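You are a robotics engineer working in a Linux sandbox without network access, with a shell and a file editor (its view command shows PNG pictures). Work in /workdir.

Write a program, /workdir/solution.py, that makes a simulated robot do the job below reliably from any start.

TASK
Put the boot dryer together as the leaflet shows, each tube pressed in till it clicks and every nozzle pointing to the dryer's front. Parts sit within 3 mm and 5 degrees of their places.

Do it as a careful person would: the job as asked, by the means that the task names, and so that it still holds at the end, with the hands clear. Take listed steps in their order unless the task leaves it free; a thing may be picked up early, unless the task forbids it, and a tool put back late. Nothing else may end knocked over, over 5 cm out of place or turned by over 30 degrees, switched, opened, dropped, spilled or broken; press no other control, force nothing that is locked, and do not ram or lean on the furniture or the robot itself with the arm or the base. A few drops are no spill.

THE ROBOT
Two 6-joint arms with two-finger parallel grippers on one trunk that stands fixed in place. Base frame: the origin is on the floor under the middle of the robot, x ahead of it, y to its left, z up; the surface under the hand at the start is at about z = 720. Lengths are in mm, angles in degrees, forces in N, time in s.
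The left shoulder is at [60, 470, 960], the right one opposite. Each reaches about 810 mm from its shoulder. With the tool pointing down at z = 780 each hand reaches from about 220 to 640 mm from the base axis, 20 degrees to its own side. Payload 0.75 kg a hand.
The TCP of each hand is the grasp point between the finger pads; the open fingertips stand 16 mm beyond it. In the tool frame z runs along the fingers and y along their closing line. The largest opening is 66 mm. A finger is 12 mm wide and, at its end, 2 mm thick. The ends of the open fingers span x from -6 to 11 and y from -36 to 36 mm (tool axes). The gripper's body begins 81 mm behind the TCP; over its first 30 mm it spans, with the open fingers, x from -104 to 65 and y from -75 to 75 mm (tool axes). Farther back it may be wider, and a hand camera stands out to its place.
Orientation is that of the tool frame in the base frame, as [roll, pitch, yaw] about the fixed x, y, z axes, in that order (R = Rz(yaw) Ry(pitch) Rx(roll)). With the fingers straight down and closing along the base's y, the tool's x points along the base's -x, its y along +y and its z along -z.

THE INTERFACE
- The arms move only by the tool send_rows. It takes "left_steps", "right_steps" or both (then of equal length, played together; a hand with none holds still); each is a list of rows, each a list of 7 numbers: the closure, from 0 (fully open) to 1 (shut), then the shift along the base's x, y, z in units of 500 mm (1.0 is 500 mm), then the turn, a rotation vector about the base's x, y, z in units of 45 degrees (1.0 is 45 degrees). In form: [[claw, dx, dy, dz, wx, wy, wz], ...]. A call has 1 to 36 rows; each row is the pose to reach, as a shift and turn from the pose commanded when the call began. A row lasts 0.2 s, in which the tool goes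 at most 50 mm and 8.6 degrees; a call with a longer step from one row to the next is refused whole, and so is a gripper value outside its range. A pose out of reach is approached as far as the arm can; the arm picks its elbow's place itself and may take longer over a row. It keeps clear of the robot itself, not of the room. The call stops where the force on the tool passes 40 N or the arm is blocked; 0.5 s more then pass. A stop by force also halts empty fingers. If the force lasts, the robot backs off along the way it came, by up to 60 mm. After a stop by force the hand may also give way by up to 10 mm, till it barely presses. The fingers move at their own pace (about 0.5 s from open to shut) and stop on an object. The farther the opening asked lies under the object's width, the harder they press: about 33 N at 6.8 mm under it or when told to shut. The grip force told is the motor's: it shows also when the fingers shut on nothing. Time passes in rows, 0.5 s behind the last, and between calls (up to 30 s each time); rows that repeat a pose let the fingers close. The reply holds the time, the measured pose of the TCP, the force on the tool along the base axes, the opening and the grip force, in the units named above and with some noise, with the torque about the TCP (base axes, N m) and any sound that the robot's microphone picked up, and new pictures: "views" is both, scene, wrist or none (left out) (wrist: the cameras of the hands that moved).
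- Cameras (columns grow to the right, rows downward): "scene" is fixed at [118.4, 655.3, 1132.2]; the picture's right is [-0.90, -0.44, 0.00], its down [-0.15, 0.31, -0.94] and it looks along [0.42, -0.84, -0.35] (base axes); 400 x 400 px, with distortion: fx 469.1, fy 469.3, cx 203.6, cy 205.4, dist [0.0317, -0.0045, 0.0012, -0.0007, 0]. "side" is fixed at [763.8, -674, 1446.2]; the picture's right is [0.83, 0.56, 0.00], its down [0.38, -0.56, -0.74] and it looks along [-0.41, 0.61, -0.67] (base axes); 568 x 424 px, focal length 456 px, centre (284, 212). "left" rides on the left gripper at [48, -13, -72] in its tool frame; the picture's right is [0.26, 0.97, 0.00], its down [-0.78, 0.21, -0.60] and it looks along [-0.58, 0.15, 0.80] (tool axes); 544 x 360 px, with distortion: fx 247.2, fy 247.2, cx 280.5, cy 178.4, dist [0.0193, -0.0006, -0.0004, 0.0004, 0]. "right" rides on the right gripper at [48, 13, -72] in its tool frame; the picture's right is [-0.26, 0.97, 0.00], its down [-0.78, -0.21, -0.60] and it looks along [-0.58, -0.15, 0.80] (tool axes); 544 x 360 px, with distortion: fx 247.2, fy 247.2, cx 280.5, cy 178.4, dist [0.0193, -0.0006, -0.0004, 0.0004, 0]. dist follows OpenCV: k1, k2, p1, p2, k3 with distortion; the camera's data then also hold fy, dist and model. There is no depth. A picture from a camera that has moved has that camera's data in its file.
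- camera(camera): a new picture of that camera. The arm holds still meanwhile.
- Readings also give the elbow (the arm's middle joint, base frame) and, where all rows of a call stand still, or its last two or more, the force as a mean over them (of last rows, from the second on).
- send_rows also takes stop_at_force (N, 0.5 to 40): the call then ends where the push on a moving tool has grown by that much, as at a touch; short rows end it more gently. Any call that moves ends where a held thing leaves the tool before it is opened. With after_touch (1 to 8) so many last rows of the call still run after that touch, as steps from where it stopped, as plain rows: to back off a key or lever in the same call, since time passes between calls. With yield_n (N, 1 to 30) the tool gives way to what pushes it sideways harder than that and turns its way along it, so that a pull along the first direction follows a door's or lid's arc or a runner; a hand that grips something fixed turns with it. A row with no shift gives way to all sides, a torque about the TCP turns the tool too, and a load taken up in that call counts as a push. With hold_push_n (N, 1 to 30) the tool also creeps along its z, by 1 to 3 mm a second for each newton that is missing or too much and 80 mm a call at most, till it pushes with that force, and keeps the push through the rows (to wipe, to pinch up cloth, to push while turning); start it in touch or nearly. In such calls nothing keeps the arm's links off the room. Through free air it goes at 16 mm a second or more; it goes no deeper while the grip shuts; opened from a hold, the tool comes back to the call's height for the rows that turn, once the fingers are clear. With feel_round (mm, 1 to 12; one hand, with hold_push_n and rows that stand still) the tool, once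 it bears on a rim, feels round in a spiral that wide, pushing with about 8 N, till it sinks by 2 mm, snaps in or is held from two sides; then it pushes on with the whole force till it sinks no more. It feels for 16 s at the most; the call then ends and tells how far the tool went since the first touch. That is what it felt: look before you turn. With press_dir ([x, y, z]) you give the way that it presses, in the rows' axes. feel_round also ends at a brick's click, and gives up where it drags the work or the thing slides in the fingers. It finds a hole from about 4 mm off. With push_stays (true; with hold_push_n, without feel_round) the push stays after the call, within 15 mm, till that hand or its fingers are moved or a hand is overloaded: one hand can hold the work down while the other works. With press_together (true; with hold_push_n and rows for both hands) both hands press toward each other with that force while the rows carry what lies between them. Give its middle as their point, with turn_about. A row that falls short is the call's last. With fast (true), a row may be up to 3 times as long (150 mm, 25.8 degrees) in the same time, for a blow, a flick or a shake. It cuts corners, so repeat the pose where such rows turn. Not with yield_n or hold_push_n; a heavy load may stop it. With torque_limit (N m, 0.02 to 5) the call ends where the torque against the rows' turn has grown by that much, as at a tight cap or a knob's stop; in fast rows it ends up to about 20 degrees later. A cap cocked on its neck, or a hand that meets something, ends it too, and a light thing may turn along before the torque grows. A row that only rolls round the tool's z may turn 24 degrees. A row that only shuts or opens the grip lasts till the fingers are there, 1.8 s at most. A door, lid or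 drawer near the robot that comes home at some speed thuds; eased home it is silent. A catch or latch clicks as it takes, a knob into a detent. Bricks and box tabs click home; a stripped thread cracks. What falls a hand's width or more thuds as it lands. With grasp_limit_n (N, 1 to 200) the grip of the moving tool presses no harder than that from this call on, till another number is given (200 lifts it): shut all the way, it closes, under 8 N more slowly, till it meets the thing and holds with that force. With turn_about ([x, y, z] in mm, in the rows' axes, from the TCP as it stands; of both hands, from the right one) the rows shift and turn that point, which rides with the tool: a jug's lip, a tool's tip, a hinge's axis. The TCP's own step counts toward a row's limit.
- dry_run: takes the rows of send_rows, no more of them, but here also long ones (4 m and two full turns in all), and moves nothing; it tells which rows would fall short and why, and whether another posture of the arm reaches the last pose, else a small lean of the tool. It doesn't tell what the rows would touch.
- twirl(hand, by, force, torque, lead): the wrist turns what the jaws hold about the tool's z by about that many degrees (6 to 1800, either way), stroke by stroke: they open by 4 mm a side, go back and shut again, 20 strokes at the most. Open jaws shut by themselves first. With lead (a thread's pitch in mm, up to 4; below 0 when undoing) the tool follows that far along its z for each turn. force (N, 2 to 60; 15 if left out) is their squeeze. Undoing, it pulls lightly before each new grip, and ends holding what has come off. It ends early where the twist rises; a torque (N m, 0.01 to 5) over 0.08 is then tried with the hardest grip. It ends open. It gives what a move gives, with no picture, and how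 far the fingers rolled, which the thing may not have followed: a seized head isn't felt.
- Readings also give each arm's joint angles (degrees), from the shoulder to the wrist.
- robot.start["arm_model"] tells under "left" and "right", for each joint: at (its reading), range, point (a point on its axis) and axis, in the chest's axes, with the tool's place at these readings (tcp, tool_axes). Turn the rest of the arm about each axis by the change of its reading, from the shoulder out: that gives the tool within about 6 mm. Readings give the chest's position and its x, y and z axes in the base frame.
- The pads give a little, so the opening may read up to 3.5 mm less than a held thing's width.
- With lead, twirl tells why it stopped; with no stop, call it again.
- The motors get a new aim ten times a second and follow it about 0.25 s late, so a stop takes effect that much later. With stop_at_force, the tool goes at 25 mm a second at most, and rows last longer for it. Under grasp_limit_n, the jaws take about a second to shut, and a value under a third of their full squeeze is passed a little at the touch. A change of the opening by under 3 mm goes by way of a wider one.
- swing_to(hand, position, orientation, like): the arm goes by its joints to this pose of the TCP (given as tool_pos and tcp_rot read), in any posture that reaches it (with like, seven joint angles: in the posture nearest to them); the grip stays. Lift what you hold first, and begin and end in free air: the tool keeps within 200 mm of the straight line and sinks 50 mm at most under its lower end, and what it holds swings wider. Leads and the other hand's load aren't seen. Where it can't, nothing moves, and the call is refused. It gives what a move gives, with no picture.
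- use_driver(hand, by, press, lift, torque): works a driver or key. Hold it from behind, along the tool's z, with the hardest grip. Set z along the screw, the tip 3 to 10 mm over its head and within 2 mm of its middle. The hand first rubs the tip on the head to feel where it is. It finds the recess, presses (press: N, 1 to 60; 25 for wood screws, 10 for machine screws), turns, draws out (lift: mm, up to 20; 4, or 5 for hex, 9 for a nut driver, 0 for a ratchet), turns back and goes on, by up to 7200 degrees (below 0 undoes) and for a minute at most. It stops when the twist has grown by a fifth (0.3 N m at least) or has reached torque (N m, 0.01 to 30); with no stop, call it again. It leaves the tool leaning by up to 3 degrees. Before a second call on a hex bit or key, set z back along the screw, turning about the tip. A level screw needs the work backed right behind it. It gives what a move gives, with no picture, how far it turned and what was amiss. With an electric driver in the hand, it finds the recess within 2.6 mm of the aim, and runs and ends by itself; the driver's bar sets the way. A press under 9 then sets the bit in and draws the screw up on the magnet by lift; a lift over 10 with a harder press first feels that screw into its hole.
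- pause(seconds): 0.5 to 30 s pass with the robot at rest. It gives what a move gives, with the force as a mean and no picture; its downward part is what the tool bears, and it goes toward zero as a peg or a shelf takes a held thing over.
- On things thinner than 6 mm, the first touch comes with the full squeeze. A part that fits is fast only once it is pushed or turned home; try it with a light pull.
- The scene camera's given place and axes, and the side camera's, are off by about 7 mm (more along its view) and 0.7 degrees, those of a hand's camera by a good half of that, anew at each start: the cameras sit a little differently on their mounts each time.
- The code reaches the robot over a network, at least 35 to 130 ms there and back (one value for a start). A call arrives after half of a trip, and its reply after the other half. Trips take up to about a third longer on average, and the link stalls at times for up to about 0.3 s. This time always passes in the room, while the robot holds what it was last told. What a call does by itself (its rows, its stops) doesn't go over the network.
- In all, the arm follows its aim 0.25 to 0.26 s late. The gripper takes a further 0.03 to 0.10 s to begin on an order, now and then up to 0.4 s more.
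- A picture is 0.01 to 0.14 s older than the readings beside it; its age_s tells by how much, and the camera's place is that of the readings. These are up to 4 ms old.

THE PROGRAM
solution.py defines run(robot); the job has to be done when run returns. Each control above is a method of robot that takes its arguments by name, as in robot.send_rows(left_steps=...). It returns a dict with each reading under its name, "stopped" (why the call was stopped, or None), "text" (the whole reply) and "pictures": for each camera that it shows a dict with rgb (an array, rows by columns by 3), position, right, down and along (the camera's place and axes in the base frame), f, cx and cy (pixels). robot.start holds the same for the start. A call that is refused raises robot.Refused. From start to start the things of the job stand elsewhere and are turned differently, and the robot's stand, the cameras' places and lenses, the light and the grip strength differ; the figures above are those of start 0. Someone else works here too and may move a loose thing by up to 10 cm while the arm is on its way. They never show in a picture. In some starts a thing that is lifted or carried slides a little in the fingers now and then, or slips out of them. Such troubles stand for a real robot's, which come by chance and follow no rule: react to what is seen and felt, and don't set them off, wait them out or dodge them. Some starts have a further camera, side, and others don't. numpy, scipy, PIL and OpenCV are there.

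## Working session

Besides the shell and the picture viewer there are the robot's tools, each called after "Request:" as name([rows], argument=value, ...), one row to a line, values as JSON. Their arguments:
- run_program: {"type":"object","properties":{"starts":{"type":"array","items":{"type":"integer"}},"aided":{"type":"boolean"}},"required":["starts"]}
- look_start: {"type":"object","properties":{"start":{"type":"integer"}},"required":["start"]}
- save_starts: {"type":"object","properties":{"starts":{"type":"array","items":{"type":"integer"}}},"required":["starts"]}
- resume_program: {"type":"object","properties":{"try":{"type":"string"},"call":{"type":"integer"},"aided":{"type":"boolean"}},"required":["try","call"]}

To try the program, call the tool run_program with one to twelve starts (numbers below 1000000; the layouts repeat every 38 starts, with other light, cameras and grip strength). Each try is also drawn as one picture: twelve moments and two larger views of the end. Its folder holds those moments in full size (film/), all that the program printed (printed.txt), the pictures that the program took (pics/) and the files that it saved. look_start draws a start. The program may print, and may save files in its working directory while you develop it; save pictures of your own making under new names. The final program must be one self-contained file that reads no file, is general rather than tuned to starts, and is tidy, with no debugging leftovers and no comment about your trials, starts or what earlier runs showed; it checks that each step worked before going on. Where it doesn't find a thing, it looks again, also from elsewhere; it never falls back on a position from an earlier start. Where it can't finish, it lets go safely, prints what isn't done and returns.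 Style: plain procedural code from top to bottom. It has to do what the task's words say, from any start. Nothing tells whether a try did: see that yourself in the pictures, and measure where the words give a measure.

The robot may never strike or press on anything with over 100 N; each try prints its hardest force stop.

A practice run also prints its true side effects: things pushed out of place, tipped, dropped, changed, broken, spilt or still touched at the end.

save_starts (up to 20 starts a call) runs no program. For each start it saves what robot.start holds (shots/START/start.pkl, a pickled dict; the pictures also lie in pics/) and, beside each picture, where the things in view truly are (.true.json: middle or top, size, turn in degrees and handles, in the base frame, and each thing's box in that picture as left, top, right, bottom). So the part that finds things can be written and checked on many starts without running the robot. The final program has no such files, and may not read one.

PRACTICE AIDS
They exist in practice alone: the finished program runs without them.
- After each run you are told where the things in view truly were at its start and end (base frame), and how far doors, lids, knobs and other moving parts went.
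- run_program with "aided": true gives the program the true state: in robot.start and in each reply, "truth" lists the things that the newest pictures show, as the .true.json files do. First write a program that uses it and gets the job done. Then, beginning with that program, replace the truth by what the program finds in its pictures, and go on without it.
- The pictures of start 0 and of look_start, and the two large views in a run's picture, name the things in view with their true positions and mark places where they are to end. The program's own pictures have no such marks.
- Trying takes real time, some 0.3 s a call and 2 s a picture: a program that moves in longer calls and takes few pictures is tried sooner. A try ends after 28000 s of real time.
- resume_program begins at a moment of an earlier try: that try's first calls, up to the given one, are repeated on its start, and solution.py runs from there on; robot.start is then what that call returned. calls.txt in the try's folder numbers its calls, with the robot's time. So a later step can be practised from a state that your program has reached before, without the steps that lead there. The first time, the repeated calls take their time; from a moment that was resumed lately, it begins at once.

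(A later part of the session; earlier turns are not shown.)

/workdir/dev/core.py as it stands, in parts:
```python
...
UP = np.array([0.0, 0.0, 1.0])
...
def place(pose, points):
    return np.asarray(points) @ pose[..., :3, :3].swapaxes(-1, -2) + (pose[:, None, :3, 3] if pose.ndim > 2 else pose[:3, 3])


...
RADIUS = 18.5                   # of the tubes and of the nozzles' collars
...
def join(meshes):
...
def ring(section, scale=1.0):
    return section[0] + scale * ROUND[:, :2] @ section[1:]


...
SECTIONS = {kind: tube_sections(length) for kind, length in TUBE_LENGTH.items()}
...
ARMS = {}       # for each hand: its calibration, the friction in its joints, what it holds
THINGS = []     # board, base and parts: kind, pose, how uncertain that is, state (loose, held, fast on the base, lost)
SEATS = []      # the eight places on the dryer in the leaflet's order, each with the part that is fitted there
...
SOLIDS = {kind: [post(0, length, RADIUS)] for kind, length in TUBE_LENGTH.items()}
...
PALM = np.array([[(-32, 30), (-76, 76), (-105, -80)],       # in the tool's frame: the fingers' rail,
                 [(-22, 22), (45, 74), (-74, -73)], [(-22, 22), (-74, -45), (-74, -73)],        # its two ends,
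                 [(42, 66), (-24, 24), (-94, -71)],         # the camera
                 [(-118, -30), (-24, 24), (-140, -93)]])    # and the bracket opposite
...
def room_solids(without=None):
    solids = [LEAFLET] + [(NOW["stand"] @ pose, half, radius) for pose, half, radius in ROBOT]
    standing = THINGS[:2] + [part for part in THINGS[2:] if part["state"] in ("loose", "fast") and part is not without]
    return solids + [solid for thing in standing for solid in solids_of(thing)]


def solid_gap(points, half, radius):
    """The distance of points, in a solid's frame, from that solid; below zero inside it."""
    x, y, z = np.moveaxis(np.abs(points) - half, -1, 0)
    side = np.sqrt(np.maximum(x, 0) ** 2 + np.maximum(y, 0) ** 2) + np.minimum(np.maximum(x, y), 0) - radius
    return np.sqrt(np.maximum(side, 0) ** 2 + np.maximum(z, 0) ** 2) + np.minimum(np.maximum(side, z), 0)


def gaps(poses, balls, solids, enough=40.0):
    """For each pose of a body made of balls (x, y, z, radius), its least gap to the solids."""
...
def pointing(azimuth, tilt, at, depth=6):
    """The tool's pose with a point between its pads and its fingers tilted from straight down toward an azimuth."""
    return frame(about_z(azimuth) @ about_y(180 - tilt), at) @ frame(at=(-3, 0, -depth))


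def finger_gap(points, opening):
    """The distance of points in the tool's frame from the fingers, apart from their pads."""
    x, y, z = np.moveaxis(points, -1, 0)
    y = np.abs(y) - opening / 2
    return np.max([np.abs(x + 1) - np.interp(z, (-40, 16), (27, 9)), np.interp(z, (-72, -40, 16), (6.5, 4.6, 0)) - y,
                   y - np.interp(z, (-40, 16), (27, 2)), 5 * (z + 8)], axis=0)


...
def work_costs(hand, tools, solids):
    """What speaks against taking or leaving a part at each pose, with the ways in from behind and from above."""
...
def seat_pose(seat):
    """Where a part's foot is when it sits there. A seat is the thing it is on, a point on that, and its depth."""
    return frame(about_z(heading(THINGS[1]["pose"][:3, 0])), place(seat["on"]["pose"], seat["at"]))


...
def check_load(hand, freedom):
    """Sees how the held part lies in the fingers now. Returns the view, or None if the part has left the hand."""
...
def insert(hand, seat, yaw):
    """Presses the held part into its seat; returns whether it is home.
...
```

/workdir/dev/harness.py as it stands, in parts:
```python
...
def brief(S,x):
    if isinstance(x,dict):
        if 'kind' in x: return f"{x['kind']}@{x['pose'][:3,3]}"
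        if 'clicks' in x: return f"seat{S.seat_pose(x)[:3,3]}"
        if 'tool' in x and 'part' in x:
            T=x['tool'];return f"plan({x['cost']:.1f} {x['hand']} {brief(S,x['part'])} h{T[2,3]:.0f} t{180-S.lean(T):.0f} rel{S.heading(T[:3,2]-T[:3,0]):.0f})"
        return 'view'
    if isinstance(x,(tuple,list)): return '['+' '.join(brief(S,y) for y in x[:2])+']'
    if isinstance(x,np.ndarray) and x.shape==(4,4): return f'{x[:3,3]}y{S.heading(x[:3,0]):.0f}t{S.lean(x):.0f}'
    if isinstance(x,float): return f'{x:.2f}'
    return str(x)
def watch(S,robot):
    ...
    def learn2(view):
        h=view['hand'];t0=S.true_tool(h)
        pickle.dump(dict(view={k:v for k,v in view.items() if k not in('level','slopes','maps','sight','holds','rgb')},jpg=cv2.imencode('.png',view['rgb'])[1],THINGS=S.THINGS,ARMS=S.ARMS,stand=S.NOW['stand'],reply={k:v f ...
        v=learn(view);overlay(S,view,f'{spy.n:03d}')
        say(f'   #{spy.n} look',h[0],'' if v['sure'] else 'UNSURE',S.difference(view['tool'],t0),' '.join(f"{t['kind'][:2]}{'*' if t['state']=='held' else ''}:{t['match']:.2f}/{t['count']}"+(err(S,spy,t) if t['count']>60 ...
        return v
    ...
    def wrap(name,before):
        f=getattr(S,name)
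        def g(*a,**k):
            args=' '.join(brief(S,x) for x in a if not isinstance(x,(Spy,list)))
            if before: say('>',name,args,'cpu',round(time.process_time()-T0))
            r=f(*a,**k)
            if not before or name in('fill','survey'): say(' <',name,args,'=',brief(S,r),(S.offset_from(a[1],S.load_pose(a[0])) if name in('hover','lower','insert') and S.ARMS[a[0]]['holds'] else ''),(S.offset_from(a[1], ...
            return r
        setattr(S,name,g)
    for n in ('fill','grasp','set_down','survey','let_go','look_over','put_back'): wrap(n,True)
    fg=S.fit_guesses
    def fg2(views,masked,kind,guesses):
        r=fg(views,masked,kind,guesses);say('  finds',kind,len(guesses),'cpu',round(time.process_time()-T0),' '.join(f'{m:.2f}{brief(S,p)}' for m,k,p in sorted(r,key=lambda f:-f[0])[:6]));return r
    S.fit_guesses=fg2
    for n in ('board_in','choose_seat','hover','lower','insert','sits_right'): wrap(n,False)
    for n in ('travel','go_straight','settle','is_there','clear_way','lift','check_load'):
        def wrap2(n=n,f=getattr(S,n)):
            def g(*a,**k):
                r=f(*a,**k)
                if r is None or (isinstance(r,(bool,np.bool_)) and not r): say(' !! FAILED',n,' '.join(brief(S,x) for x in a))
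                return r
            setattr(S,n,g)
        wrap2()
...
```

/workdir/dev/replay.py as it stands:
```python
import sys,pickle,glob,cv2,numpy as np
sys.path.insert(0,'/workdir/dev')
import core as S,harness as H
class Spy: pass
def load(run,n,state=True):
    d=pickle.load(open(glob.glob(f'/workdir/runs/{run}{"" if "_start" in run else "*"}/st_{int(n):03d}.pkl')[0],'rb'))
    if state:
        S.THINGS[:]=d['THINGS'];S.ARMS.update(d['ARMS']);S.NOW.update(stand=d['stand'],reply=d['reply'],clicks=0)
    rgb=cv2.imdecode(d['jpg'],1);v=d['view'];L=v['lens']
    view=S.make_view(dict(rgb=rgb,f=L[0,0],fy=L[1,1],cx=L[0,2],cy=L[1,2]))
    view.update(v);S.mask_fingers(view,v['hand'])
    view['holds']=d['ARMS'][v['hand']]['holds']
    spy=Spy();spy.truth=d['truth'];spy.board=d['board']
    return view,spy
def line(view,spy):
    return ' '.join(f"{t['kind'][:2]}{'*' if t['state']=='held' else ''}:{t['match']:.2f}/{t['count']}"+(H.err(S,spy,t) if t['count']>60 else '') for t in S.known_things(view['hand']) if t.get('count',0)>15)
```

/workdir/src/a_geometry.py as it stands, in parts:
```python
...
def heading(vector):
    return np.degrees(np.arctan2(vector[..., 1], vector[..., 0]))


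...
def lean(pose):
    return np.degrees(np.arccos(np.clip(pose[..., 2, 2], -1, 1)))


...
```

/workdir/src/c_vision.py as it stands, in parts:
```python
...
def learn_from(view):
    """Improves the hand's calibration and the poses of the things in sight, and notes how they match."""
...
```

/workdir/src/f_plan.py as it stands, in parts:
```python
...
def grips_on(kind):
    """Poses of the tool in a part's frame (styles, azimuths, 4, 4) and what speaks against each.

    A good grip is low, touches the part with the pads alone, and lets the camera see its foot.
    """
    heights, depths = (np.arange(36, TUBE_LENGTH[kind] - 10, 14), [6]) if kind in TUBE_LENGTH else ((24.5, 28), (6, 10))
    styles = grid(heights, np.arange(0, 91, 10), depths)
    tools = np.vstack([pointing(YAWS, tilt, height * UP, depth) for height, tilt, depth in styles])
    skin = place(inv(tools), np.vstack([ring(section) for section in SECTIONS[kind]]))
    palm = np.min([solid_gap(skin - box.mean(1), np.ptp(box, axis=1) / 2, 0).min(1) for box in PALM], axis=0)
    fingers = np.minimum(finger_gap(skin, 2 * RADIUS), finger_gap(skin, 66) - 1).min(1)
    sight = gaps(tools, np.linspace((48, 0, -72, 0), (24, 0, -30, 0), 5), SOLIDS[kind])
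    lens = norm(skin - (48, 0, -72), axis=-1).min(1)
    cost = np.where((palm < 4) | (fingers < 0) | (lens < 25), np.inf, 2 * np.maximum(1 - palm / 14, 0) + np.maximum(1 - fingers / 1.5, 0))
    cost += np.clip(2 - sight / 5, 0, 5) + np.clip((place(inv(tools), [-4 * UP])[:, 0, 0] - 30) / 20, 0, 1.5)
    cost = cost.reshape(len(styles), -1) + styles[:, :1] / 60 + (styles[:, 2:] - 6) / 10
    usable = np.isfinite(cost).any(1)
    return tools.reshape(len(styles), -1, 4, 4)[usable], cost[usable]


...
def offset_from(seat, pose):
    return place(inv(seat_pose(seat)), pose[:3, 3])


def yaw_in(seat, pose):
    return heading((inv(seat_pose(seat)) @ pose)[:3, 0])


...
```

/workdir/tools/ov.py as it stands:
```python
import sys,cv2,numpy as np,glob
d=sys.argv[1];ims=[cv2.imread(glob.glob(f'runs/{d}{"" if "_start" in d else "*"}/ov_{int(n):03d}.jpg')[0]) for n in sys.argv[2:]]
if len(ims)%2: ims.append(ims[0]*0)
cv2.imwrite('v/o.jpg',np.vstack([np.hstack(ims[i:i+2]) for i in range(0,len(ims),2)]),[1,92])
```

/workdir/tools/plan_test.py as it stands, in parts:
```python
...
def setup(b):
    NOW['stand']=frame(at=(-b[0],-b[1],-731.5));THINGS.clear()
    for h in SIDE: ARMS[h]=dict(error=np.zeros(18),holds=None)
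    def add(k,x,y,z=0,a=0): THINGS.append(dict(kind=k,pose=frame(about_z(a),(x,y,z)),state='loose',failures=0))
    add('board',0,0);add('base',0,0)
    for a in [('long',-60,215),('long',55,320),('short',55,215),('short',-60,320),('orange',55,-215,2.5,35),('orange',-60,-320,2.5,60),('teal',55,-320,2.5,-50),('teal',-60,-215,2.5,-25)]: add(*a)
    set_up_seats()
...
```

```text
    teal    7.6 r h  28 t 20 rel 180 | [ -60. -215.] az 155 q 126,  48,-152 c 13 -> [  55. -320.    2.] yaw 90 az -90 q 115,  45, 125 c 16
    teal    0.9 r h  28 t 40 rel   0 | [  55. -320.] az  90 q 113,  57,-142 c 16 -> [-40.  -45.  132.9] yaw 0 az   0 q 123,  45, 104 c 17
  time 40
(370, -80) 22
    orange  7.7 r h  31 t 30 rel   0 | [ -60. -320.] az  60 q 153,  27,-152 c 13 -> [ 42.   75.  197.9] yaw 0 az   0 q  57,  72,  67 c 23
    orange 17.9 r h  32 t 20 rel-170 | [  55. -215.] az-135 q  89,  70, 166 c 13 -> [ 42.  -75.  197.9] yaw 310 az 140 q  71,  88,-108 c 23
    orange  0.9 r h  24 t  0 rel 180 | [ 42. -75.] az 130 q  76,  80, -88 c 23 -> [ 42.  -75.  197.9] yaw 0 az 180 q  76,  80,-138 c 23
    teal    7.1 r h  28 t 20 rel 180 | [ -60. -215.] az 155 q 122,  48,-146 c 13 -> [  55. -320.    2.] yaw 90 az -90 q 111,  49, 129 c 16
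    teal    0.9 r h  28 t 40 rel   0 | [  55. -320.] az  90 q 116,  53,-140 c 16 -> [-40.  -45.  132.9] yaw 0 az   0 q 113,  49, 103 c 17
  time 40
(370, -30) 24
    orange 12.5 r h  31 t 30 rel   0 | [ -60. -320.] az  60 q 152,  24,-153 c 13 -> [ 42.   75.  197.9] yaw 40 az  40 q  58,  57,  22 c 23
    orange  0.8 l h  24 t 70 rel-120 | [42. 75.] az -80 q 108,  42,-127 c 23 -> [ 42.   75.  197.9] yaw 0 az-120 q  72,  82,-112 c 23
    orange INFEASIBLE
    teal    6.2 r h  31 t 30 rel   0 | [ -60. -215.] az -25 q 129,  38, 132 c 14 -> [-40.   45.  132.9] yaw 40 az  40 q  88,  39,  38 c 11
    teal    0.8 l h  24 t 70 rel -30 | [-40.  45.] az  10 q  82,  79, 124 c 23 -> [-40.   45.  132.9] yaw 0 az -30 q 115,  47, 144 c 23
  time 37
(370, 20) 5
    orange 11.9 r h  29 t 70 rel  60 | [ -60. -320.] az 120 q 116,  79,-165 c  7 -> [ 42.   75.  197.9] yaw 330 az  30 q  78,  36, 106 c 23
    orange  0.7 l h  24 t 70 rel -90 | [42. 75.] az-120 q  80,  85,-117 c 23 -> [ 42.   75.  197.9] yaw 0 az -90 q 108,  57,-125 c 23
    orange INFEASIBLE
    teal    5.9 r h  31 t 30 rel   0 | [ -60. -215.] az -25 q 120,  43, 127 c 14 -> [-40.   45.  132.9] yaw 40 az  40 q  73,  46,  38 c 11
    teal    1.0 l h  28 t 40 rel   0 | [-40.  45.] az  40 q  71,  87, 118 c 22 -> [-40.   45.  132.9] yaw 0 az   0 q  99,  54,  99 c 19
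  time 38
(370, 70) 17
    orange 11.2 r h  26 t 70 rel  60 | [ -60. -320.] az 120 q 115,  77,-163 c  7 -> [ 42.   75.  197.9] yaw 330 az  30 q  60,  38,  93 c 23
    orange  0.7 l h  24 t 70 rel  30 | [42. 75.] az  -0 q 116,  58, 129 c 23 -> [ 42.   75.  197.9] yaw 0 az  30 q  91,  85, 122 c 23
    orange 21.5 r h  28 t 20 rel 170 | [  55. -215.] az-155 q  59,  85,-167 c 13 -> [ 42.  -75.  197.9] yaw 270 az  80 q  57,  70, -33 c 23
    orange  3.2 l h  31 t 30 rel   0 | [ 42. -75.] az -90 q  64,  62, -50 c 23 -> [ 42.  -75.  197.9] yaw 0 az   0 q  53,  74,  67 c 23
    teal    5.2 r h  31 t 40 rel   0 | [  55. -320.] az -50 q 102,  58, 132 c 12 -> [-40.   45.  132.9] yaw 30 az  30 q  61,  49,  61 c 23
    teal    0.7 l h  24 t 50 rel   0 | [-40.  45.] az  30 q  93,  78, 124 c 23 -> [-40.   45.  132.9] yaw 0 az   0 q 114,  53, 118 c 23
    teal    7.1 r h  28 t 30 rel 180 | [ -60. -215.] az 155 q  97,  62,-134 c 13 -> [  55. -320.    2.] yaw 90 az -90 q  85,  73, 143 c 16
    teal    0.9 r h  28 t 40 rel   0 | [  55. -320.] az  90 q 114,  43,-131 c 16 -> [-40.  -45.  132.9] yaw 0 az   0 q  72,  64,  92 c 17
  time 48
(420, -80) 2
    orange  6.0 r h  31 t 40 rel   0 | [ -60. -320.] az  60 q 145,  37,-158 c 14 -> [ 42.   75.  197.9] yaw 0 az   0 q  56,  66,  70 c 23
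    orange 10.6 r h  32 t 20 rel-170 | [  55. -215.] az-135 q  75,  77, 163 c 13 -> [ 42.  -75.  197.9] yaw 290 az 120 q  64,  85, -92 c 23
    orange  1.7 r h  24 t  0 rel 180 | [ 42. -75.] az 110 q  61,  86, -72 c 23 -> [ 42.  -75.  197.9] yaw 0 az 180 q  63,  86,-142 c 23
  time 34
(420, -30) 3
    orange  7.4 r h  28 t 70 rel  40 | [ -60. -320.] az 100 q 118,  77,-165 c  9 -> [ 42.   75.  197.9] yaw 0 az  40 q  89,  19, 128 c 24
    orange 26.1 r h  32 t 20 rel-170 | [  55. -215.] az-135 q  66,  82, 167 c 13 -> [ 42.  -75.  197.9] yaw 250 az  80 q  70,  68, -47 c 23
    orange  4.7 r h  27 t 50 rel 120 | [ 42. -75.] az  10 q  99,  39,  84 c 23 -> [ 42.  -75.  197.9] yaw 0 az 120 q  62,  86,-102 c 23
  time 34
(470, -130) 16
    orange  4.7 r h  28 t  0 rel 180 | [  55. -215.] az-145 q  87,  53, 160 c 10 -> [ 42.  -75.  197.9] yaw 0 az 180 q  56,  89,-149 c 23
    short   4.3 l h  78 t 70 rel  10 | [ 55. 215.] az  10 q  78,  60, 128 c 25 -> [-40.  -45.   57.9] yaw 310 az -40 q  53,  25, 101 c 40
  time 33
(470, -80) 0
    orange  4.8 r h  28 t 70 rel  20 | [ -60. -320.] az  80 q 118,  74,-164 c  9 -> [ 42.   75.  197.9] yaw 0 az  20 q  84,  34, 112 c 24
    orange 11.9 r h  32 t 20 rel-170 | [  55. -215.] az-135 q  56,  86, 160 c 13 -> [ 42.  -75.  197.9] yaw 260 az  90 q  61,  77, -64 c 23
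    orange  3.6 r h  28 t 70 rel  90 | [ 42. -75.] az -10 q  98,  57, 119 c 24 -> [ 42.  -75.  197.9] yaw 0 az  90 q  88,  67,-116 c 24
  time 30
(470, -30) 7
    orange  4.8 r h  28 t 70 rel  30 | [ -60. -320.] az  90 q 114,  75,-161 c  9 -> [ 42.   75.  197.9] yaw 0 az  30 q  76,  24, 106 c 24
    orange INFEASIBLE
  time 28
(470, 20) 4
    orange  4.5 r h  28 t 70 rel  30 | [ -60. -320.] az  90 q 116,  72,-162 c  9 -> [ 42.   75.  197.9] yaw 0 az  30 q  59,  27,  88 c 24
    orange INFEASIBLE
    teal    6.7 r h  26 t 60 rel 110 | [  55. -320.] az  60 q 112,  50,-152 c 11 -> [-40.  -45.  132.9] yaw 330 az  80 q 100,  35,-118 c 15
    teal    1.1 r h  24 t 70 rel  30 | [-40. -45.] az  -0 q  87,  61, 123 c 15 -> [-40.  -45.  132.9] yaw 0 az  30 q 108,  37, 147 c 23
  time 31
(470, 70) 1
    orange  5.4 r h  29 t 70 rel  40 | [ -60. -320.] az 100 q 108,  74,-156 c 11 -> [ 42.   75.  197.9] yaw 0 az  40 q  46,  20,  64 c 23
    orange INFEASIBLE
    teal    4.9 r h  28 t 60 rel   0 | [ -60. -215.] az -25 q  95,  66, 140 c 12 -> [-40.   45.  132.9] yaw 20 az  20 q  54,  46,  86 c 23
    teal    0.6 l h  24 t 50 rel   0 | [-40.  45.] az  20 q  90,  64, 111 c 23 -> [-40.   45.  132.9] yaw 0 az   0 q 104,  45, 107 c 23
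    teal    6.8 r h  26 t 60 rel 110 | [  55. -320.] az  60 q 111,  46,-152 c 11 -> [-40.  -45.  132.9] yaw 330 az  80 q  91,  31,-110 c 15
    teal    1.1 r h  24 t 70 rel  30 | [-40. -45.] az  -0 q  71,  64, 114 c 15 -> [-40.  -45.  132.9] yaw 0 az  30 q  96,  36, 137 c 23
  time 36
(520, -80) 23
    long    4.1 r h 120 t 70 rel  80 | [-60. 215.] az  80 q  59,  30,-111 c 30 -> [ 42.  -75.   57.9] yaw 0 az  80 q  85,  59,-119 c 40
    orange 11.2 r h  32 t  0 rel 180 | [  55. -215.] az-145 q  65,  64, 164 c 14 -> [ -60. -320.    2.] yaw 90 az -90 q 107,  43, 100 c 18
    orange  1.1 r h  30 t 60 rel   0 | [ -60. -320.] az  90 q 102,  72,-148 c 17 -> [ 42.  -75.  197.9] yaw 0 az   0 q  92,  39,  98 c 23
  time 34
(520, -30) 6
    long    5.4 l h 134 t 80 rel  20 | [-60. 215.] az  20 q 105,  76, 144 c 40 -> [ 42.  -75.   57.9] yaw 310 az -30 q  48,  26, 111 c 40
    orange 34.2 r h  32 t  0 rel 180 | [  55. -215.] az-145 q  57,  68, 169 c 14 -> [ -60. -320.    2.] yaw 90 az -90 q 104,  44, 106 c 18
    orange  1.1 r h  30 t 60 rel   0 | [ -60. -320.] az  90 q 105,  68,-148 c 17 -> [ 42.  -75.  197.9] yaw 0 az   0 q  81,  44,  93 c 23
  time 27
(520, 20) 29
    orange INFEASIBLE
    teal    6.5 r h  26 t 60 rel 110 | [  55. -320.] az  60 q  99,  48,-142 c 11 -> [-40.  -45.  132.9] yaw 330 az  80 q  89,  38,-109 c 15
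    teal    1.3 r h  24 t 70 rel  30 | [-40. -45.] az  -0 q  80,  57, 119 c 15 -> [-40.  -45.  132.9] yaw 0 az  30 q 101,  32, 147 c 23
  time 30
(520, 70) 18
    orange INFEASIBLE
    teal    5.2 r h  28 t 60 rel   0 | [ -60. -215.] az -25 q  88,  64, 135 c 12 -> [-40.   45.  132.9] yaw 30 az  30 q  54,  31,  74 c 23
    teal    0.7 l h  24 t 30 rel   0 | [-40.  45.] az  30 q  67,  71,  90 c 23 -> [-40.   45.  132.9] yaw 0 az   0 q  83,  49,  64 c 23
    teal    6.9 r h  26 t 60 rel 110 | [  55. -320.] az  60 q  98,  44,-142 c 11 -> [-40.  -45.  132.9] yaw 330 az  80 q  79,  35,-101 c 13
    teal    1.2 r h  24 t 80 rel  30 | [-40. -45.] az  -0 q  65,  65, 119 c 20 -> [-40.  -45.  132.9] yaw 0 az  30 q  91,  42, 150 c 23
  time 31
```

```bash
cd /workdir; cat > tools/g2.py <<'EOF'
import sys;sys.path.insert(0,'/workdir/dev');sys.path.insert(0,'/workdir/tools')
from core import *
import plan_test as P
kind='orange'
print([ (round(s[0,2],1),round(s[0,0],1),round(2*s[2,1],1)) for s in SECTIONS[kind]])
bs=[(370,-30),(370,20),(370,70),(420,70),(470,-30),(470,20),(470,70),(520,-30),(520,20),(520,70)]
for az in (0,):
 for h in (28,34,40,46):
  for t in range(-30,41,10):
    tools=pointing(np.array([az]),t,h*UP,10)
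    skin = place(inv(tools), np.vstack([ring(section) for section in SECTIONS[kind]]))
    palm = np.min([solid_gap(skin - box.mean(1), np.ptp(box, axis=1) / 2, 0).min(1) for box in PALM], axis=0)
    fingers = np.minimum(finger_gap(skin, 2 * RADIUS), finger_gap(skin, 66) - 1).min(1)
    sight = gaps(tools, np.linspace((48, 0, -72, 0), (24, 0, -30, 0), 5), SOLIDS[kind])
    lens = norm(skin - (48, 0, -72), axis=-1).min(1)
    out=[]
    for b in bs:
        P.setup(b);part=THINGS[6];THINGS[7]['state']='lost';THINGS[2]['pose']=seat_pose(SEATS[0]);THINGS[3]['pose']=seat_pose(SEATS[1])
        out.append(work_costs('right',part['pose']@tools,room_solids(part))[0])
    print(f'az{az} h{h} t{t:3d} palm {palm[0]:4.1f} fing {fingers[0]:4.1f} sight {sight[0]:5.1f} lens {lens[0]:4.1f} |',' '.join(f'{c:4.1f}' for c in out))
EOF
python3 tools/g2.py; python3 tools/ov.py 013_start0 142 153 2>&1 | tail -1
```

```text
[(np.float64(3.0), np.float64(0.0), np.float64(29.6)), (np.float64(23.0), np.float64(0.0), np.float64(37.0)), (np.float64(31.1), np.float64(0.0), np.float64(34.6)), (np.float64(32.0), np.float64(0.0), np.float64(34.8)), (np.float64(40.9), np.float64(-0.7), np.float64(36.0)), (np.float64(49.6), np.float64(-2.9), np.float64(37.0)), (np.float64(57.8), np.float64(-6.5), np.float64(37.8)), (np.float64(65.3), np.float64(-11.3), np.float64(38.6)), (np.float64(71.9), np.float64(-17.4), np.float64(39.4)), (np.float64(77.5), np.float64(-24.4), np.float64(40.1)), (np.float64(81.8), np.float64(-32.2), np.float64(40.8)), (np.float64(84.8), np.float64(-40.6), np.float64(41.5)), (np.float64(87.5), np.float64(-50.6), np.float64(42.3))]
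az0 h28 t-30 palm 40.2 fing  2.1 sight   3.9 lens 41.2 |  inf  inf  inf  inf  inf  inf  inf  inf  inf  inf
az0 h28 t-20 palm 31.9 fing  2.1 sight  -2.2 lens 33.1 |  inf  inf  inf  inf  inf  inf  inf  inf  inf  inf
az0 h28 t-10 palm 23.1 fing  2.2 sight  -9.0 lens 24.6 |  0.5  0.5  0.5  1.0  0.6  3.3  inf  inf  inf  inf
az0 h28 t  0 palm 13.6 fing  2.3 sight  -8.7 lens 15.0 |  0.4  0.4  0.4  0.4  0.4  0.4  1.0  0.7  7.7  inf
az0 h28 t 10 palm  6.9 fing  2.4 sight  -8.1 lens 11.5 |  0.6  0.5  0.5  0.5  0.5  0.5  0.5  0.5  0.5  1.5
az0 h28 t 20 palm 10.1 fing  2.3 sight   2.8 lens 20.3 |  3.2  2.4  1.6  1.1  1.1  0.9  0.8  0.8  0.8  0.8
az0 h28 t 30 palm  7.4 fing  2.2 sight  14.4 lens 27.4 |  inf  inf  inf  inf  inf  inf  inf  inf  inf  inf
az0 h28 t 40 palm  7.2 fing  2.1 sight  20.0 lens 38.7 |  inf  inf  inf  inf  inf  inf  inf  inf  inf  inf
az0 h34 t-30 palm 45.3 fing  2.7 sight   7.9 lens 46.4 |  inf  inf  inf  inf  inf  inf  inf  inf  inf  inf
az0 h34 t-20 palm 37.6 fing  1.9 sight   1.9 lens 38.6 | 13.8 13.8 14.7  inf  inf  inf  inf  inf  inf  inf
az0 h34 t-10 palm 29.0 fing  1.9 sight  -5.0 lens 30.3 |  0.0  0.0  0.0  0.6  0.2  2.7  inf  inf  inf  inf
az0 h34 t  0 palm 19.6 fing  2.1 sight  -6.8 lens 20.9 |  0.0  0.0  0.0  0.0  0.0  0.0  0.6  0.3  5.8  inf
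az0 h34 t 10 palm 12.3 fing  2.2 sight  -7.8 lens 15.3 |  0.1  0.0  0.0  0.0  0.0  0.0  0.0  0.0  0.0  1.0
az0 h34 t 20 palm 15.7 fing  2.2 sight  -2.8 lens 21.9 |  2.6  1.9  1.2  0.7  0.8  0.6  0.5  0.5  0.5  0.5
az0 h34 t 30 palm 12.6 fing  2.1 sight   8.8 lens 27.4 |  inf  inf 25.4 11.8 11.7 11.2 10.2  9.8  9.4  8.9
az0 h34 t 40 palm 11.8 fing  2.0 sight  18.0 lens 36.4 |  inf  inf  inf  inf  inf  inf  inf  inf  inf  inf
az0 h40 t-30 palm 50.5 fing  4.0 sight  12.0 lens 51.9 |  inf  inf  inf  inf  inf  inf  inf  inf  inf  inf
az0 h40 t-20 palm 43.2 fing  3.1 sight   5.9 lens 44.2 |  4.4  4.5  5.3  inf  inf  inf  inf  inf  inf  inf
az0 h40 t-10 palm 34.9 fing  1.7 sight  -1.0 lens 36.1 |  0.0  0.0  0.0  0.5  0.1  2.6  inf  inf  inf  inf
az0 h40 t  0 palm 25.6 fing  1.7 sight  -2.4 lens 26.8 |  0.0  0.0  0.0  0.0  0.0  0.0  0.6  0.3  4.3  inf
az0 h40 t 10 palm 18.1 fing  1.7 sight  -7.0 lens 20.2 |  0.0  0.0  0.0  0.0  0.0  0.0  0.0  0.0  0.0  0.9
az0 h40 t 20 palm 17.5 fing  1.7 sight  -4.4 lens 22.7 |  2.2  1.5  0.9  0.4  0.5  0.4  0.3  0.3  0.3  0.3
az0 h40 t 30 palm 17.8 fing  1.7 sight   3.8 lens 28.7 |  inf  inf 19.3  8.8  8.7  8.2  7.3  6.9  6.6  6.0
az0 h40 t 40 palm 16.4 fing  1.7 sight  14.0 lens 34.9 |  inf  inf  inf  inf  inf  inf  inf  inf  inf  inf
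az0 h46 t-30 palm 55.8 fing  6.1 sight  16.0 lens 57.4 |  inf  inf  inf  inf  inf  inf  inf  inf  inf  inf
az0 h46 t-20 palm 48.9 fing  3.5 sight   9.9 lens 50.0 |  0.9  0.9  1.8  inf  inf  inf  inf  inf  inf  inf
az0 h46 t-10 palm 40.8 fing  1.2 sight   3.1 lens 42.0 |  0.0  0.0  0.0  0.5  0.1  2.6  inf  inf  inf  inf
az0 h46 t  0 palm 31.6 fing  1.3 sight  -1.0 lens 32.8 |  0.0  0.0  0.0  0.0  0.0  0.0  0.6  0.3  3.5  inf
az0 h46 t 10 palm 23.9 fing  1.5 sight  -6.6 lens 25.6 |  0.0  0.0  0.0  0.0  0.0  0.0  0.0  0.0  0.0  0.8
az0 h46 t 20 palm 20.8 fing  1.6 sight -10.0 lens 25.1 |  1.7  1.1  0.5  0.2  0.2  0.1  0.1  0.1  0.1  0.1
az0 h46 t 30 palm 23.0 fing  1.6 sight  -0.4 lens 31.1 |  inf  inf 11.6  4.1  4.0  3.5  2.7  2.4  2.0  1.5
az0 h46 t 40 palm 21.0 fing  1.6 sight   9.4 lens 34.5 |  inf  inf  inf  inf  inf  inf  inf  inf  inf  inf
```

View /workdir/v/o.jpg

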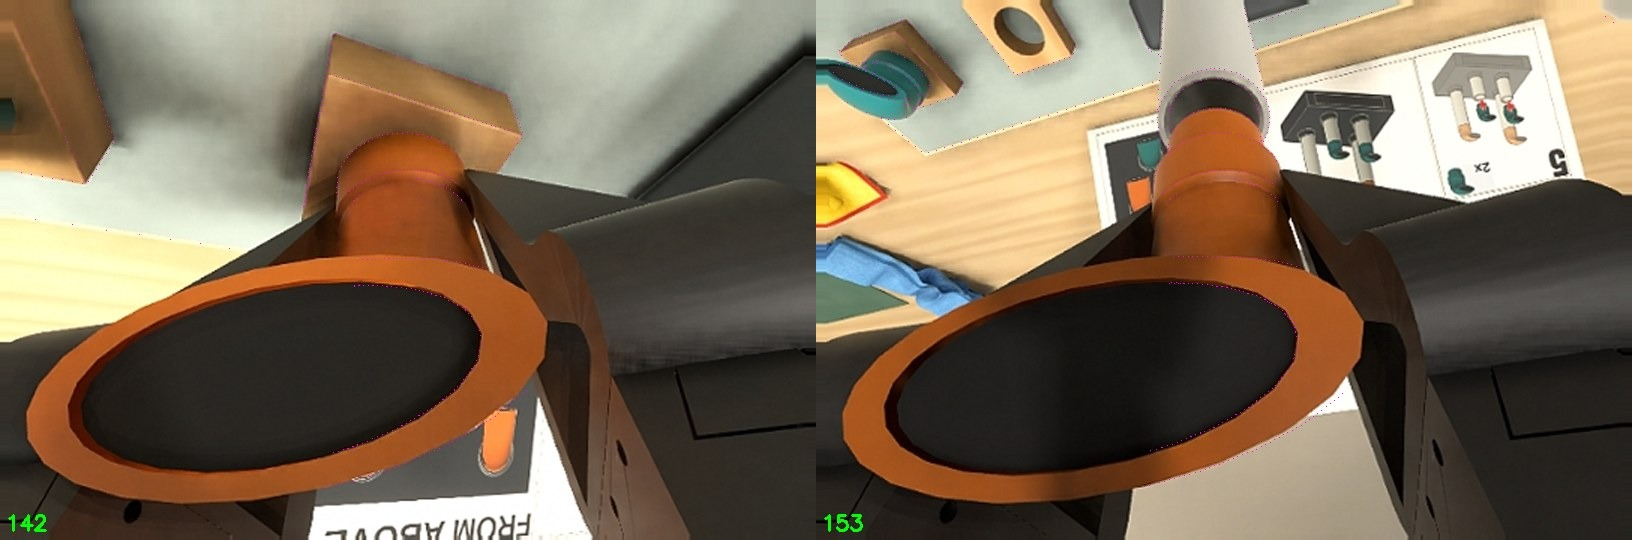

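```bash
cd /workdir; python3 tools/ov.py 013_start18 178 189 191 193 2>&1 | tail -1; python3 - <<'EOF'
import pickle
for n in (175,178,189,191,193):
    try:
        d=pickle.load(open(f'/workdir/runs/013_start18/st_{n}.pkl','rb'))
        print(n,[(t['name'][:9],[round(a-b) for a,b in zip(t['centre'],d['board'])],round(t['tilt'])) for t in d['truth'] if 'tube' in t['name'] or 'orange' in t['name']])
    except Exception as e: print(n,e)
EOF
```

```text
175 [('orange no', [41, -224, 50], 0), ('orange no', [25, 75, 246], 0), ('long drye', [176, -207, 8], 90), ('long drye', [42, 75, 138], 0), ('short dry', [55, 215, 46], 0), ('short dry', [-60, 320, 46], 0)]
178 [('orange no', [41, -224, 50], 0), ('orange no', [25, 75, 246], 0), ('long drye', [176, -207, 8], 90), ('long drye', [42, 75, 138], 0), ('short dry', [55, 215, 46], 0), ('short dry', [-60, 320, 46], 0)]
189 [('orange no', [42, -223, 86], 0), ('orange no', [25, 75, 246], 0), ('long drye', [176, -207, 8], 90), ('long drye', [42, 75, 138], 0), ('short dry', [55, 215, 46], 0), ('short dry', [-60, 320, 46], 0)]
191 [('orange no', [-36, -338, 168], 68), ('orange no', [25, 75, 246], 0), ('long drye', [176, -207, 8], 90), ('long drye', [42, 75, 138], 0), ('short dry', [55, 215, 46], 0), ('short dry', [-60, 320, 46], 0)]
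193 [('orange no', [-64, -350, 66], 63), ('orange no', [25, 75, 246], 0), ('long drye', [176, -207, 8], 90), ('long drye', [42, 75, 138], 0), ('short dry', [55, 215, 46], 0), ('short dry', [-60, 320, 46], 0)]
```

View /workdir/v/o.jpg

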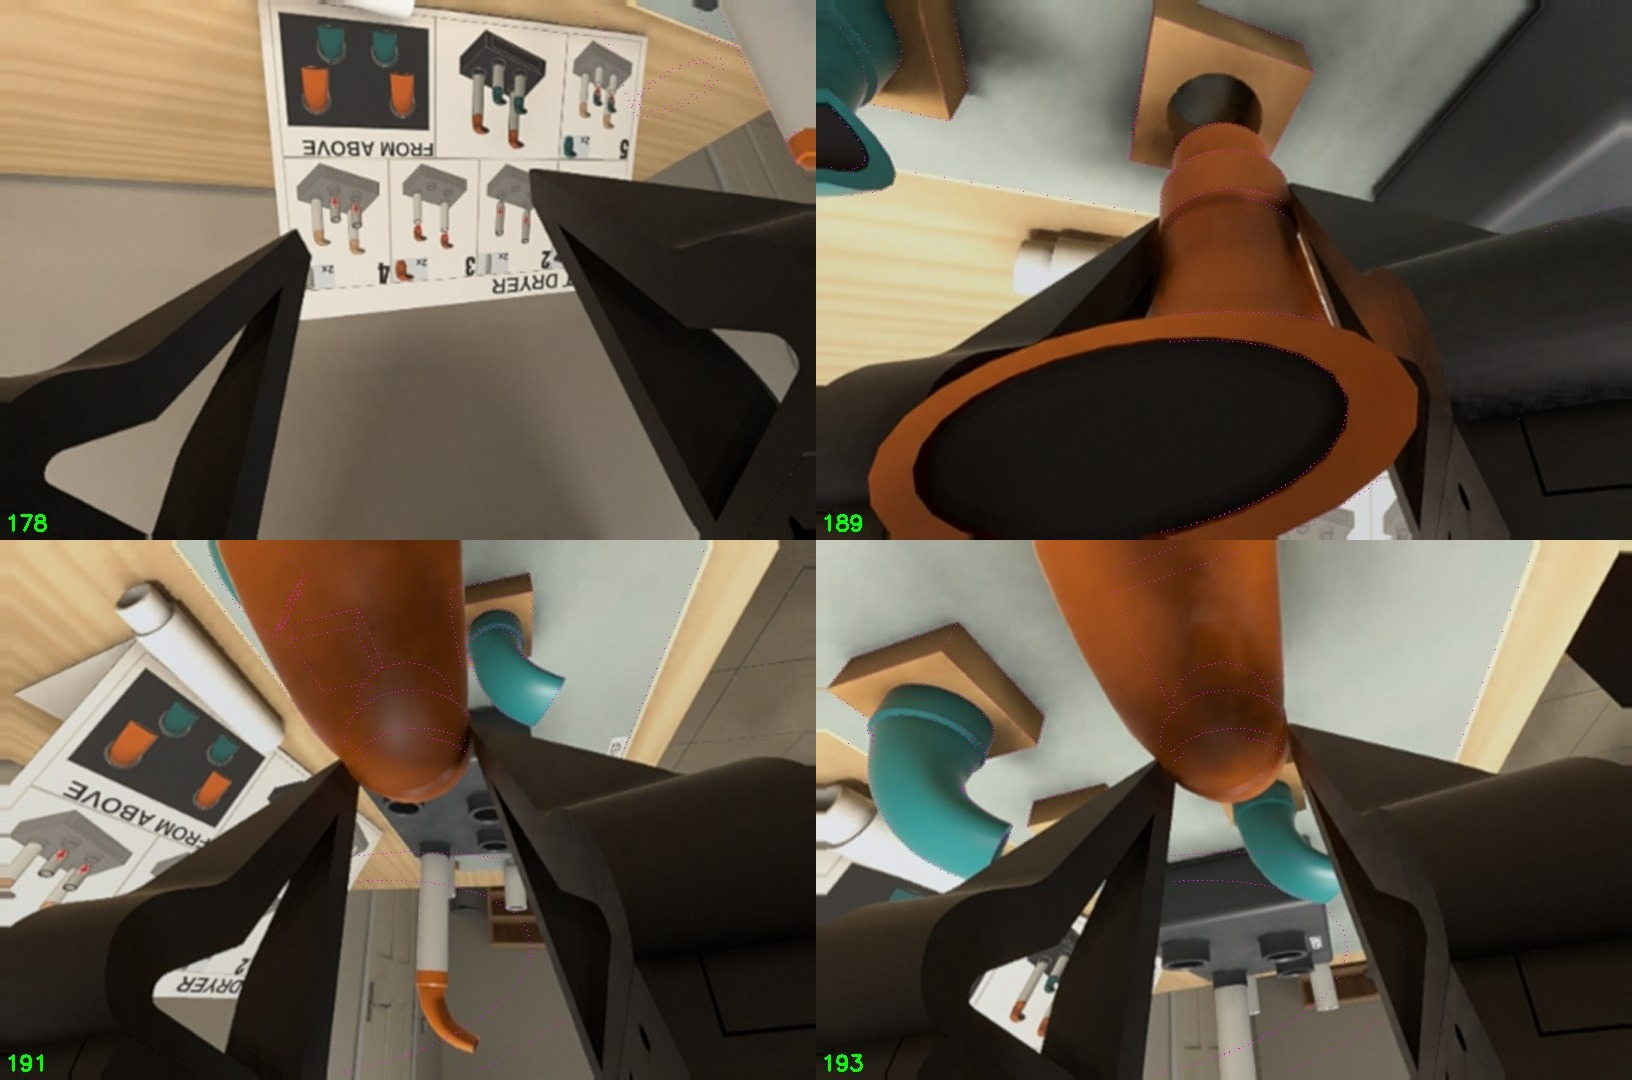

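```bash
cd /workdir; python3 - <<'EOF'
def sub(path, old, new, count=1):
    s=open(path).read()
    assert s.count(old)>=1, (path, old[:60])
    open(path,'w').write(s.replace(old,new,count))
sub('src/f_plan.py','(lens < 25), np.inf,','(lens < 19), np.inf,')
sub('src/f_plan.py','''    cost = cost.reshape(len(styles), -1) +''','''    cost += np.maximum(5 - lens / 5, 0)
    cost = cost.reshape(len(styles), -1) +''')
sub('dev/harness.py',"'put_back'","'lay_down','inspect_dryer','turn_to'")
sub('dev/harness.py',"for n in ('fill',","for n in ('work_on',")
sub('dev/harness.py',"name in('fill','survey')","name in('work_on','survey','turn_to')")
sub('dev/harness.py',"if 'kind' in x: return","if 'pose' in x: return")
sub('dev/harness.py',"if 'clicks' in x: return f\"seat{S.seat_pose(x)[:3,3]}\"","if 'depth' in x: return f\"seat{S.seat_pose(x)[:3,3]}\" if x['on'] else 'seat?'")
sub('dev/harness.py',"name in('hover','lower','insert') and","name in('hover','lower','insert','turn_to') and")
sub('dev/harness.py',"(S.offset_from(a[1],a[0]['pose']),round(S.heading(a[0]['pose'][:3,0]),1),round(S.lean(a[0]['pose']),1)) if name=='sits_right'","f\"{S.offset_from(a[0],a[1]['pose'])} yaw {S.yaw_in(a[0],a[1]['pose']):.1f} lean {S.lean(a[1]['pose']):.1f}\" if name=='sits_right'")
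sub('dev/harness.py',"('board_in','choose_seat',","('board_in','choose_seat','choose_turn',")
sub('dev/harness.py',"THINGS=S.THINGS,","THINGS=S.THINGS,SEATS=S.SEATS,")
sub('dev/replay.py',"S.ARMS.update(d['ARMS']);","S.SEATS[:]=d.get('SEATS',[]);S.ARMS.update(d['ARMS']);")
EOF
sh dev/build.sh; cat > tools/swing.py <<'EOF'
import sys,time;sys.path.insert(0,'/workdir/dev')
import replay as R,core as S
run=sys.argv[1]
for n in sys.argv[2:]:
    view,spy=R.load(run,n)
    for t in S.THINGS:
        if t['state']=='fitted': t['state']='fast'
    S.look=lambda hand:S.learn_from(view)
    t0=time.time();S.check_load(view['hand'],1.5)
    print(n,view['sure'],R.line(view,spy),round(time.time()-t0,1))
EOF
python3 tools/swing.py 013_start18 189 191 193 198;  python3 tools/swing.py 013_start17 139 141 143
(python3 tools/plan_test.py 36 22 24 5 17 2 3 11 14 > v/p1.txt 2>&1 &) ; python3 tools/plan_test.py 16 0 7 4 1 23 6 29 18 > v/p2.txt 2>&1; sleep 25; cat v/p1.txt v/p2.txt | grep -v -E "teal|time"
```

```text
189 True bo:0.84/192 or*:0.61/550(1,-0,-0 y-0.0) te:0.79/96(-0,0,1 y-0.8) 2.2
191 True bo:0.69/99 ba:0.57/341(-0,-0,-0 y-0.2) lo:0.32/101(-0,-151,-1) sh:0.60/27 or:0.72/64(-0,-1,-1 y-0.4 t2/0) te:0.73/86(0,-0,0 y1.5 t1/0) lo:0.74/59 or*:0.83/134(1,-0,-1 y6.0 t68/68) 8.0
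193 True bo:0.82/152 ba:0.59/259(-0,-0,-0 y-0.1) lo:0.14/46 sh:0.73/30 te:0.64/78(0,-0,1 y1.5 t1/0) lo:0.80/35 sh:0.76/17 or*:0.78/132(0,1,-1 y-12.1 t61/63) te:0.76/131(0,-0,0 y-0.9) 7.9
198 True bo:0.83/180 ba:0.62/238(-0,0,-0 y-0.2) lo:0.29/34 sh:0.86/27 te:0.73/95(0,0,1 y1.3) lo:0.82/27 or*:0.82/132(0,0,-1 y-12.4 t62/63) te:0.74/103(0,-0,0 y-1.0) 8.1
139 True bo:0.88/131 or*:0.21/523(1,-0,-1 y0.9 t2/1) te:0.76/30 6.4
141 True bo:0.84/46 ba:0.77/270(2,1,-0 y0.0) lo:0.92/25 sh:0.43/28 lo:0.84/43 or*:0.50/357(1,0,-2 y0.9 t0/1) 4.5
143 True bo:0.63/21 ba:0.77/192(2,1,-0 y0.0) lo:0.85/43 sh:0.40/43 lo:0.91/24 or*:0.23/392(2,1,-1 y0.0 t0/1) 7.3
(370, -130) 36
    orange  6.4 r h  31 t 30 rel   0 | [ -60. -320.] az  60 q 151,  31,-150 c 13 -> [ 42.   75.  197.9] yaw 0 az   0 q  74,  65,  68 c 23
    orange  5.0 r h  32 t  0 rel 180 | [  55. -215.] az-145 q 113,  40, 164 c 14 -> [ 42.  -75.  197.9] yaw 0 az 180 q  85,  78,-143 c 24
(370, -80) 22
    orange  7.7 r h  31 t 30 rel   0 | [ -60. -320.] az  60 q 153,  27,-152 c 13 -> [ 42.   75.  197.9] yaw 0 az   0 q  57,  72,  67 c 23
    orange  7.6 r h  32 t 20 rel   0 | [  55. -215.] az  35 q 124,  14, -26 c 11 -> [ 42.  -75.  197.9] yaw 0 az   0 q  91,  62,  54 c 23
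(370, -30) 24
    orange 12.5 r h  31 t 30 rel   0 | [ -60. -320.] az  60 q 152,  24,-153 c 13 -> [ 42.   75.  197.9] yaw 40 az  40 q  58,  57,  22 c 23
    orange  0.8 l h  24 t 70 rel-120 | [42. 75.] az -80 q 108,  42,-127 c 23 -> [ 42.   75.  197.9] yaw 0 az-120 q  72,  82,-112 c 23
    orange  7.0 r h  32 t 20 rel   0 | [  55. -215.] az  35 q 118,  16,  -9 c 11 -> [ 42.  -75.  197.9] yaw 0 az   0 q  80,  67,  57 c 23
(370, 20) 5
    orange 11.9 r h  29 t 70 rel  60 | [ -60. -320.] az 120 q 116,  79,-165 c  7 -> [ 42.   75.  197.9] yaw 330 az  30 q  78,  36, 106 c 23
    orange  0.7 l h  24 t 70 rel -90 | [42. 75.] az-120 q  80,  85,-117 c 23 -> [ 42.   75.  197.9] yaw 0 az -90 q 108,  57,-125 c 23
    orange  6.2 r h  32 t 20 rel   0 | [  55. -215.] az  35 q 112,  19,   5 c 11 -> [ 42.  -75.  197.9] yaw 0 az   0 q  66,  73,  59 c 23
(370, 70) 17
    orange 11.2 r h  26 t 70 rel  60 | [ -60. -320.] az 120 q 115,  77,-163 c  7 -> [ 42.   75.  197.9] yaw 330 az  30 q  60,  38,  93 c 23
    orange  0.7 l h  24 t 70 rel  30 | [42. 75.] az  -0 q 116,  58, 129 c 23 -> [ 42.   75.  197.9] yaw 0 az  30 q  91,  85, 122 c 23
    orange  7.1 r h  32 t 20 rel   0 | [  55. -215.] az  35 q 103,  24,  13 c 11 -> [ 42.  -75.  197.9] yaw 0 az   0 q  46,  82,  60 c 23
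(420, -80) 2
    orange  6.0 r h  31 t 40 rel   0 | [ -60. -320.] az  60 q 145,  37,-158 c 14 -> [ 42.   75.  197.9] yaw 0 az   0 q  56,  66,  70 c 23
    orange  6.1 r h  32 t 20 rel   0 | [  55. -215.] az  35 q 113,  20, -27 c 11 -> [ 42.  -75.  197.9] yaw 0 az   0 q  81,  64,  48 c 23
(420, -30) 3
    orange  7.4 r h  28 t 70 rel  40 | [ -60. -320.] az 100 q 118,  77,-165 c  9 -> [ 42.   75.  197.9] yaw 0 az  40 q  89,  19, 128 c 24
    orange  5.8 r h  32 t 20 rel   0 | [  55. -215.] az  35 q 108,  22, -14 c 11 -> [ 42.  -75.  197.9] yaw 0 az   0 q  69,  70,  51 c 23
(420, 20) 11
    orange  7.3 r h  29 t 70 rel  40 | [ -60. -320.] az 100 q 119,  74,-165 c 11 -> [ 42.   75.  197.9] yaw 0 az  40 q  76,  19, 108 c 23
    orange  5.9 r h  32 t 20 rel   0 | [  55. -215.] az  35 q 101,  25,  -3 c 11 -> [ 42.  -75.  197.9] yaw 0 az   0 q  53,  77,  53 c 23
(470, -130) 16
    orange  4.7 r h  28 t  0 rel 180 | [  55. -215.] az-145 q  87,  53, 160 c 10 -> [ 42.  -75.  197.9] yaw 0 az 180 q  56,  89,-149 c 23
    short   4.3 l h  78 t 70 rel  10 | [ 55. 215.] az  10 q  78,  60, 128 c 25 -> [-40.  -45.   57.9] yaw 310 az -40 q  53,  25, 101 c 40
(470, -80) 0
    orange  4.8 r h  28 t 70 rel  20 | [ -60. -320.] az  80 q 118,  74,-164 c  9 -> [ 42.   75.  197.9] yaw 0 az  20 q  84,  34, 112 c 24
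    orange  5.1 r h  32 t 20 rel   0 | [  55. -215.] az  35 q 101,  26, -27 c 11 -> [ 42.  -75.  197.9] yaw 0 az   0 q  68,  68,  43 c 23
(470, -30) 7
    orange  4.8 r h  28 t 70 rel  30 | [ -60. -320.] az  90 q 114,  75,-161 c  9 -> [ 42.   75.  197.9] yaw 0 az  30 q  76,  24, 106 c 24
    orange  5.4 r h  32 t 20 rel   0 | [  55. -215.] az  35 q  96,  28, -17 c 11 -> [ 42.  -75.  197.9] yaw 0 az   0 q  54,  74,  46 c 23
(470, 20) 4
    orange  4.5 r h  28 t 70 rel  30 | [ -60. -320.] az  90 q 116,  72,-162 c  9 -> [ 42.   75.  197.9] yaw 0 az  30 q  59,  27,  88 c 24
    orange 10.0 r h  32 t 20 rel   0 | [  55. -215.] az  35 q  89,  31,  -8 c 11 -> [ 42.  -75.  197.9] yaw 40 az  40 q  46,  72,   3 c 23
    orange  0.9 r h  24 t 80 rel -20 | [ 42. -75.] az  20 q 100,  42, 142 c 23 -> [ 42.  -75.  197.9] yaw 0 az -20 q  60,  79, 110 c 23
(470, 70) 1
    orange  5.4 r h  29 t 70 rel  40 | [ -60. -320.] az 100 q 108,  74,-156 c 11 -> [ 42.   75.  197.9] yaw 0 az  40 q  46,  20,  64 c 23
    orange 11.1 r h  32 t 20 rel   0 | [  55. -215.] az  35 q  81,  35,  -0 c 11 -> [ -60. -320.    2.] yaw 100 az 100 q 111,  40,-102 c 16
    orange  1.3 r h  30 t 60 rel   0 | [ -60. -320.] az 100 q 110,  65,-150 c 16 -> [ 42.  -75.  197.9] yaw 0 az   0 q  62,  57,  88 c 23
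(520, -80) 23
    long    4.1 r h 120 t 70 rel  80 | [-60. 215.] az  80 q  59,  30,-111 c 30 -> [ 42.  -75.   57.9] yaw 0 az  80 q  85,  59,-119 c 40
    orange  5.4 r h  32 t 20 rel   0 | [  55. -215.] az  35 q  87,  33, -27 c 11 -> [ 42.  -75.  197.9] yaw 0 az   0 q  51,  74,  38 c 23
(520, -30) 6
    long    5.4 l h 134 t 80 rel  20 | [-60. 215.] az  20 q 105,  76, 144 c 40 -> [ 42.  -75.   57.9] yaw 310 az -30 q  48,  26, 111 c 40
    orange 10.9 r h  32 t 20 rel   0 | [  55. -215.] az  35 q  82,  35, -19 c 11 -> [ -60. -320.    2.] yaw 90 az  90 q 108,  43,-105 c 17
    orange  1.1 r h  30 t 60 rel   0 | [ -60. -320.] az  90 q 105,  68,-148 c 17 -> [ 42.  -75.  197.9] yaw 0 az   0 q  81,  44,  93 c 23
(520, 20) 29
    orange 10.9 r h  32 t 20 rel   0 | [  55. -215.] az  35 q  75,  38, -11 c 11 -> [ -60. -320.    2.] yaw 90 az  90 q 105,  41, -99 c 17
    orange  1.1 r h  30 t 60 rel   0 | [ -60. -320.] az  90 q 106,  65,-147 c 17 -> [ 42.  -75.  197.9] yaw 0 az   0 q  67,  49,  87 c 23
(520, 70) 18
    orange INFEASIBLE
```

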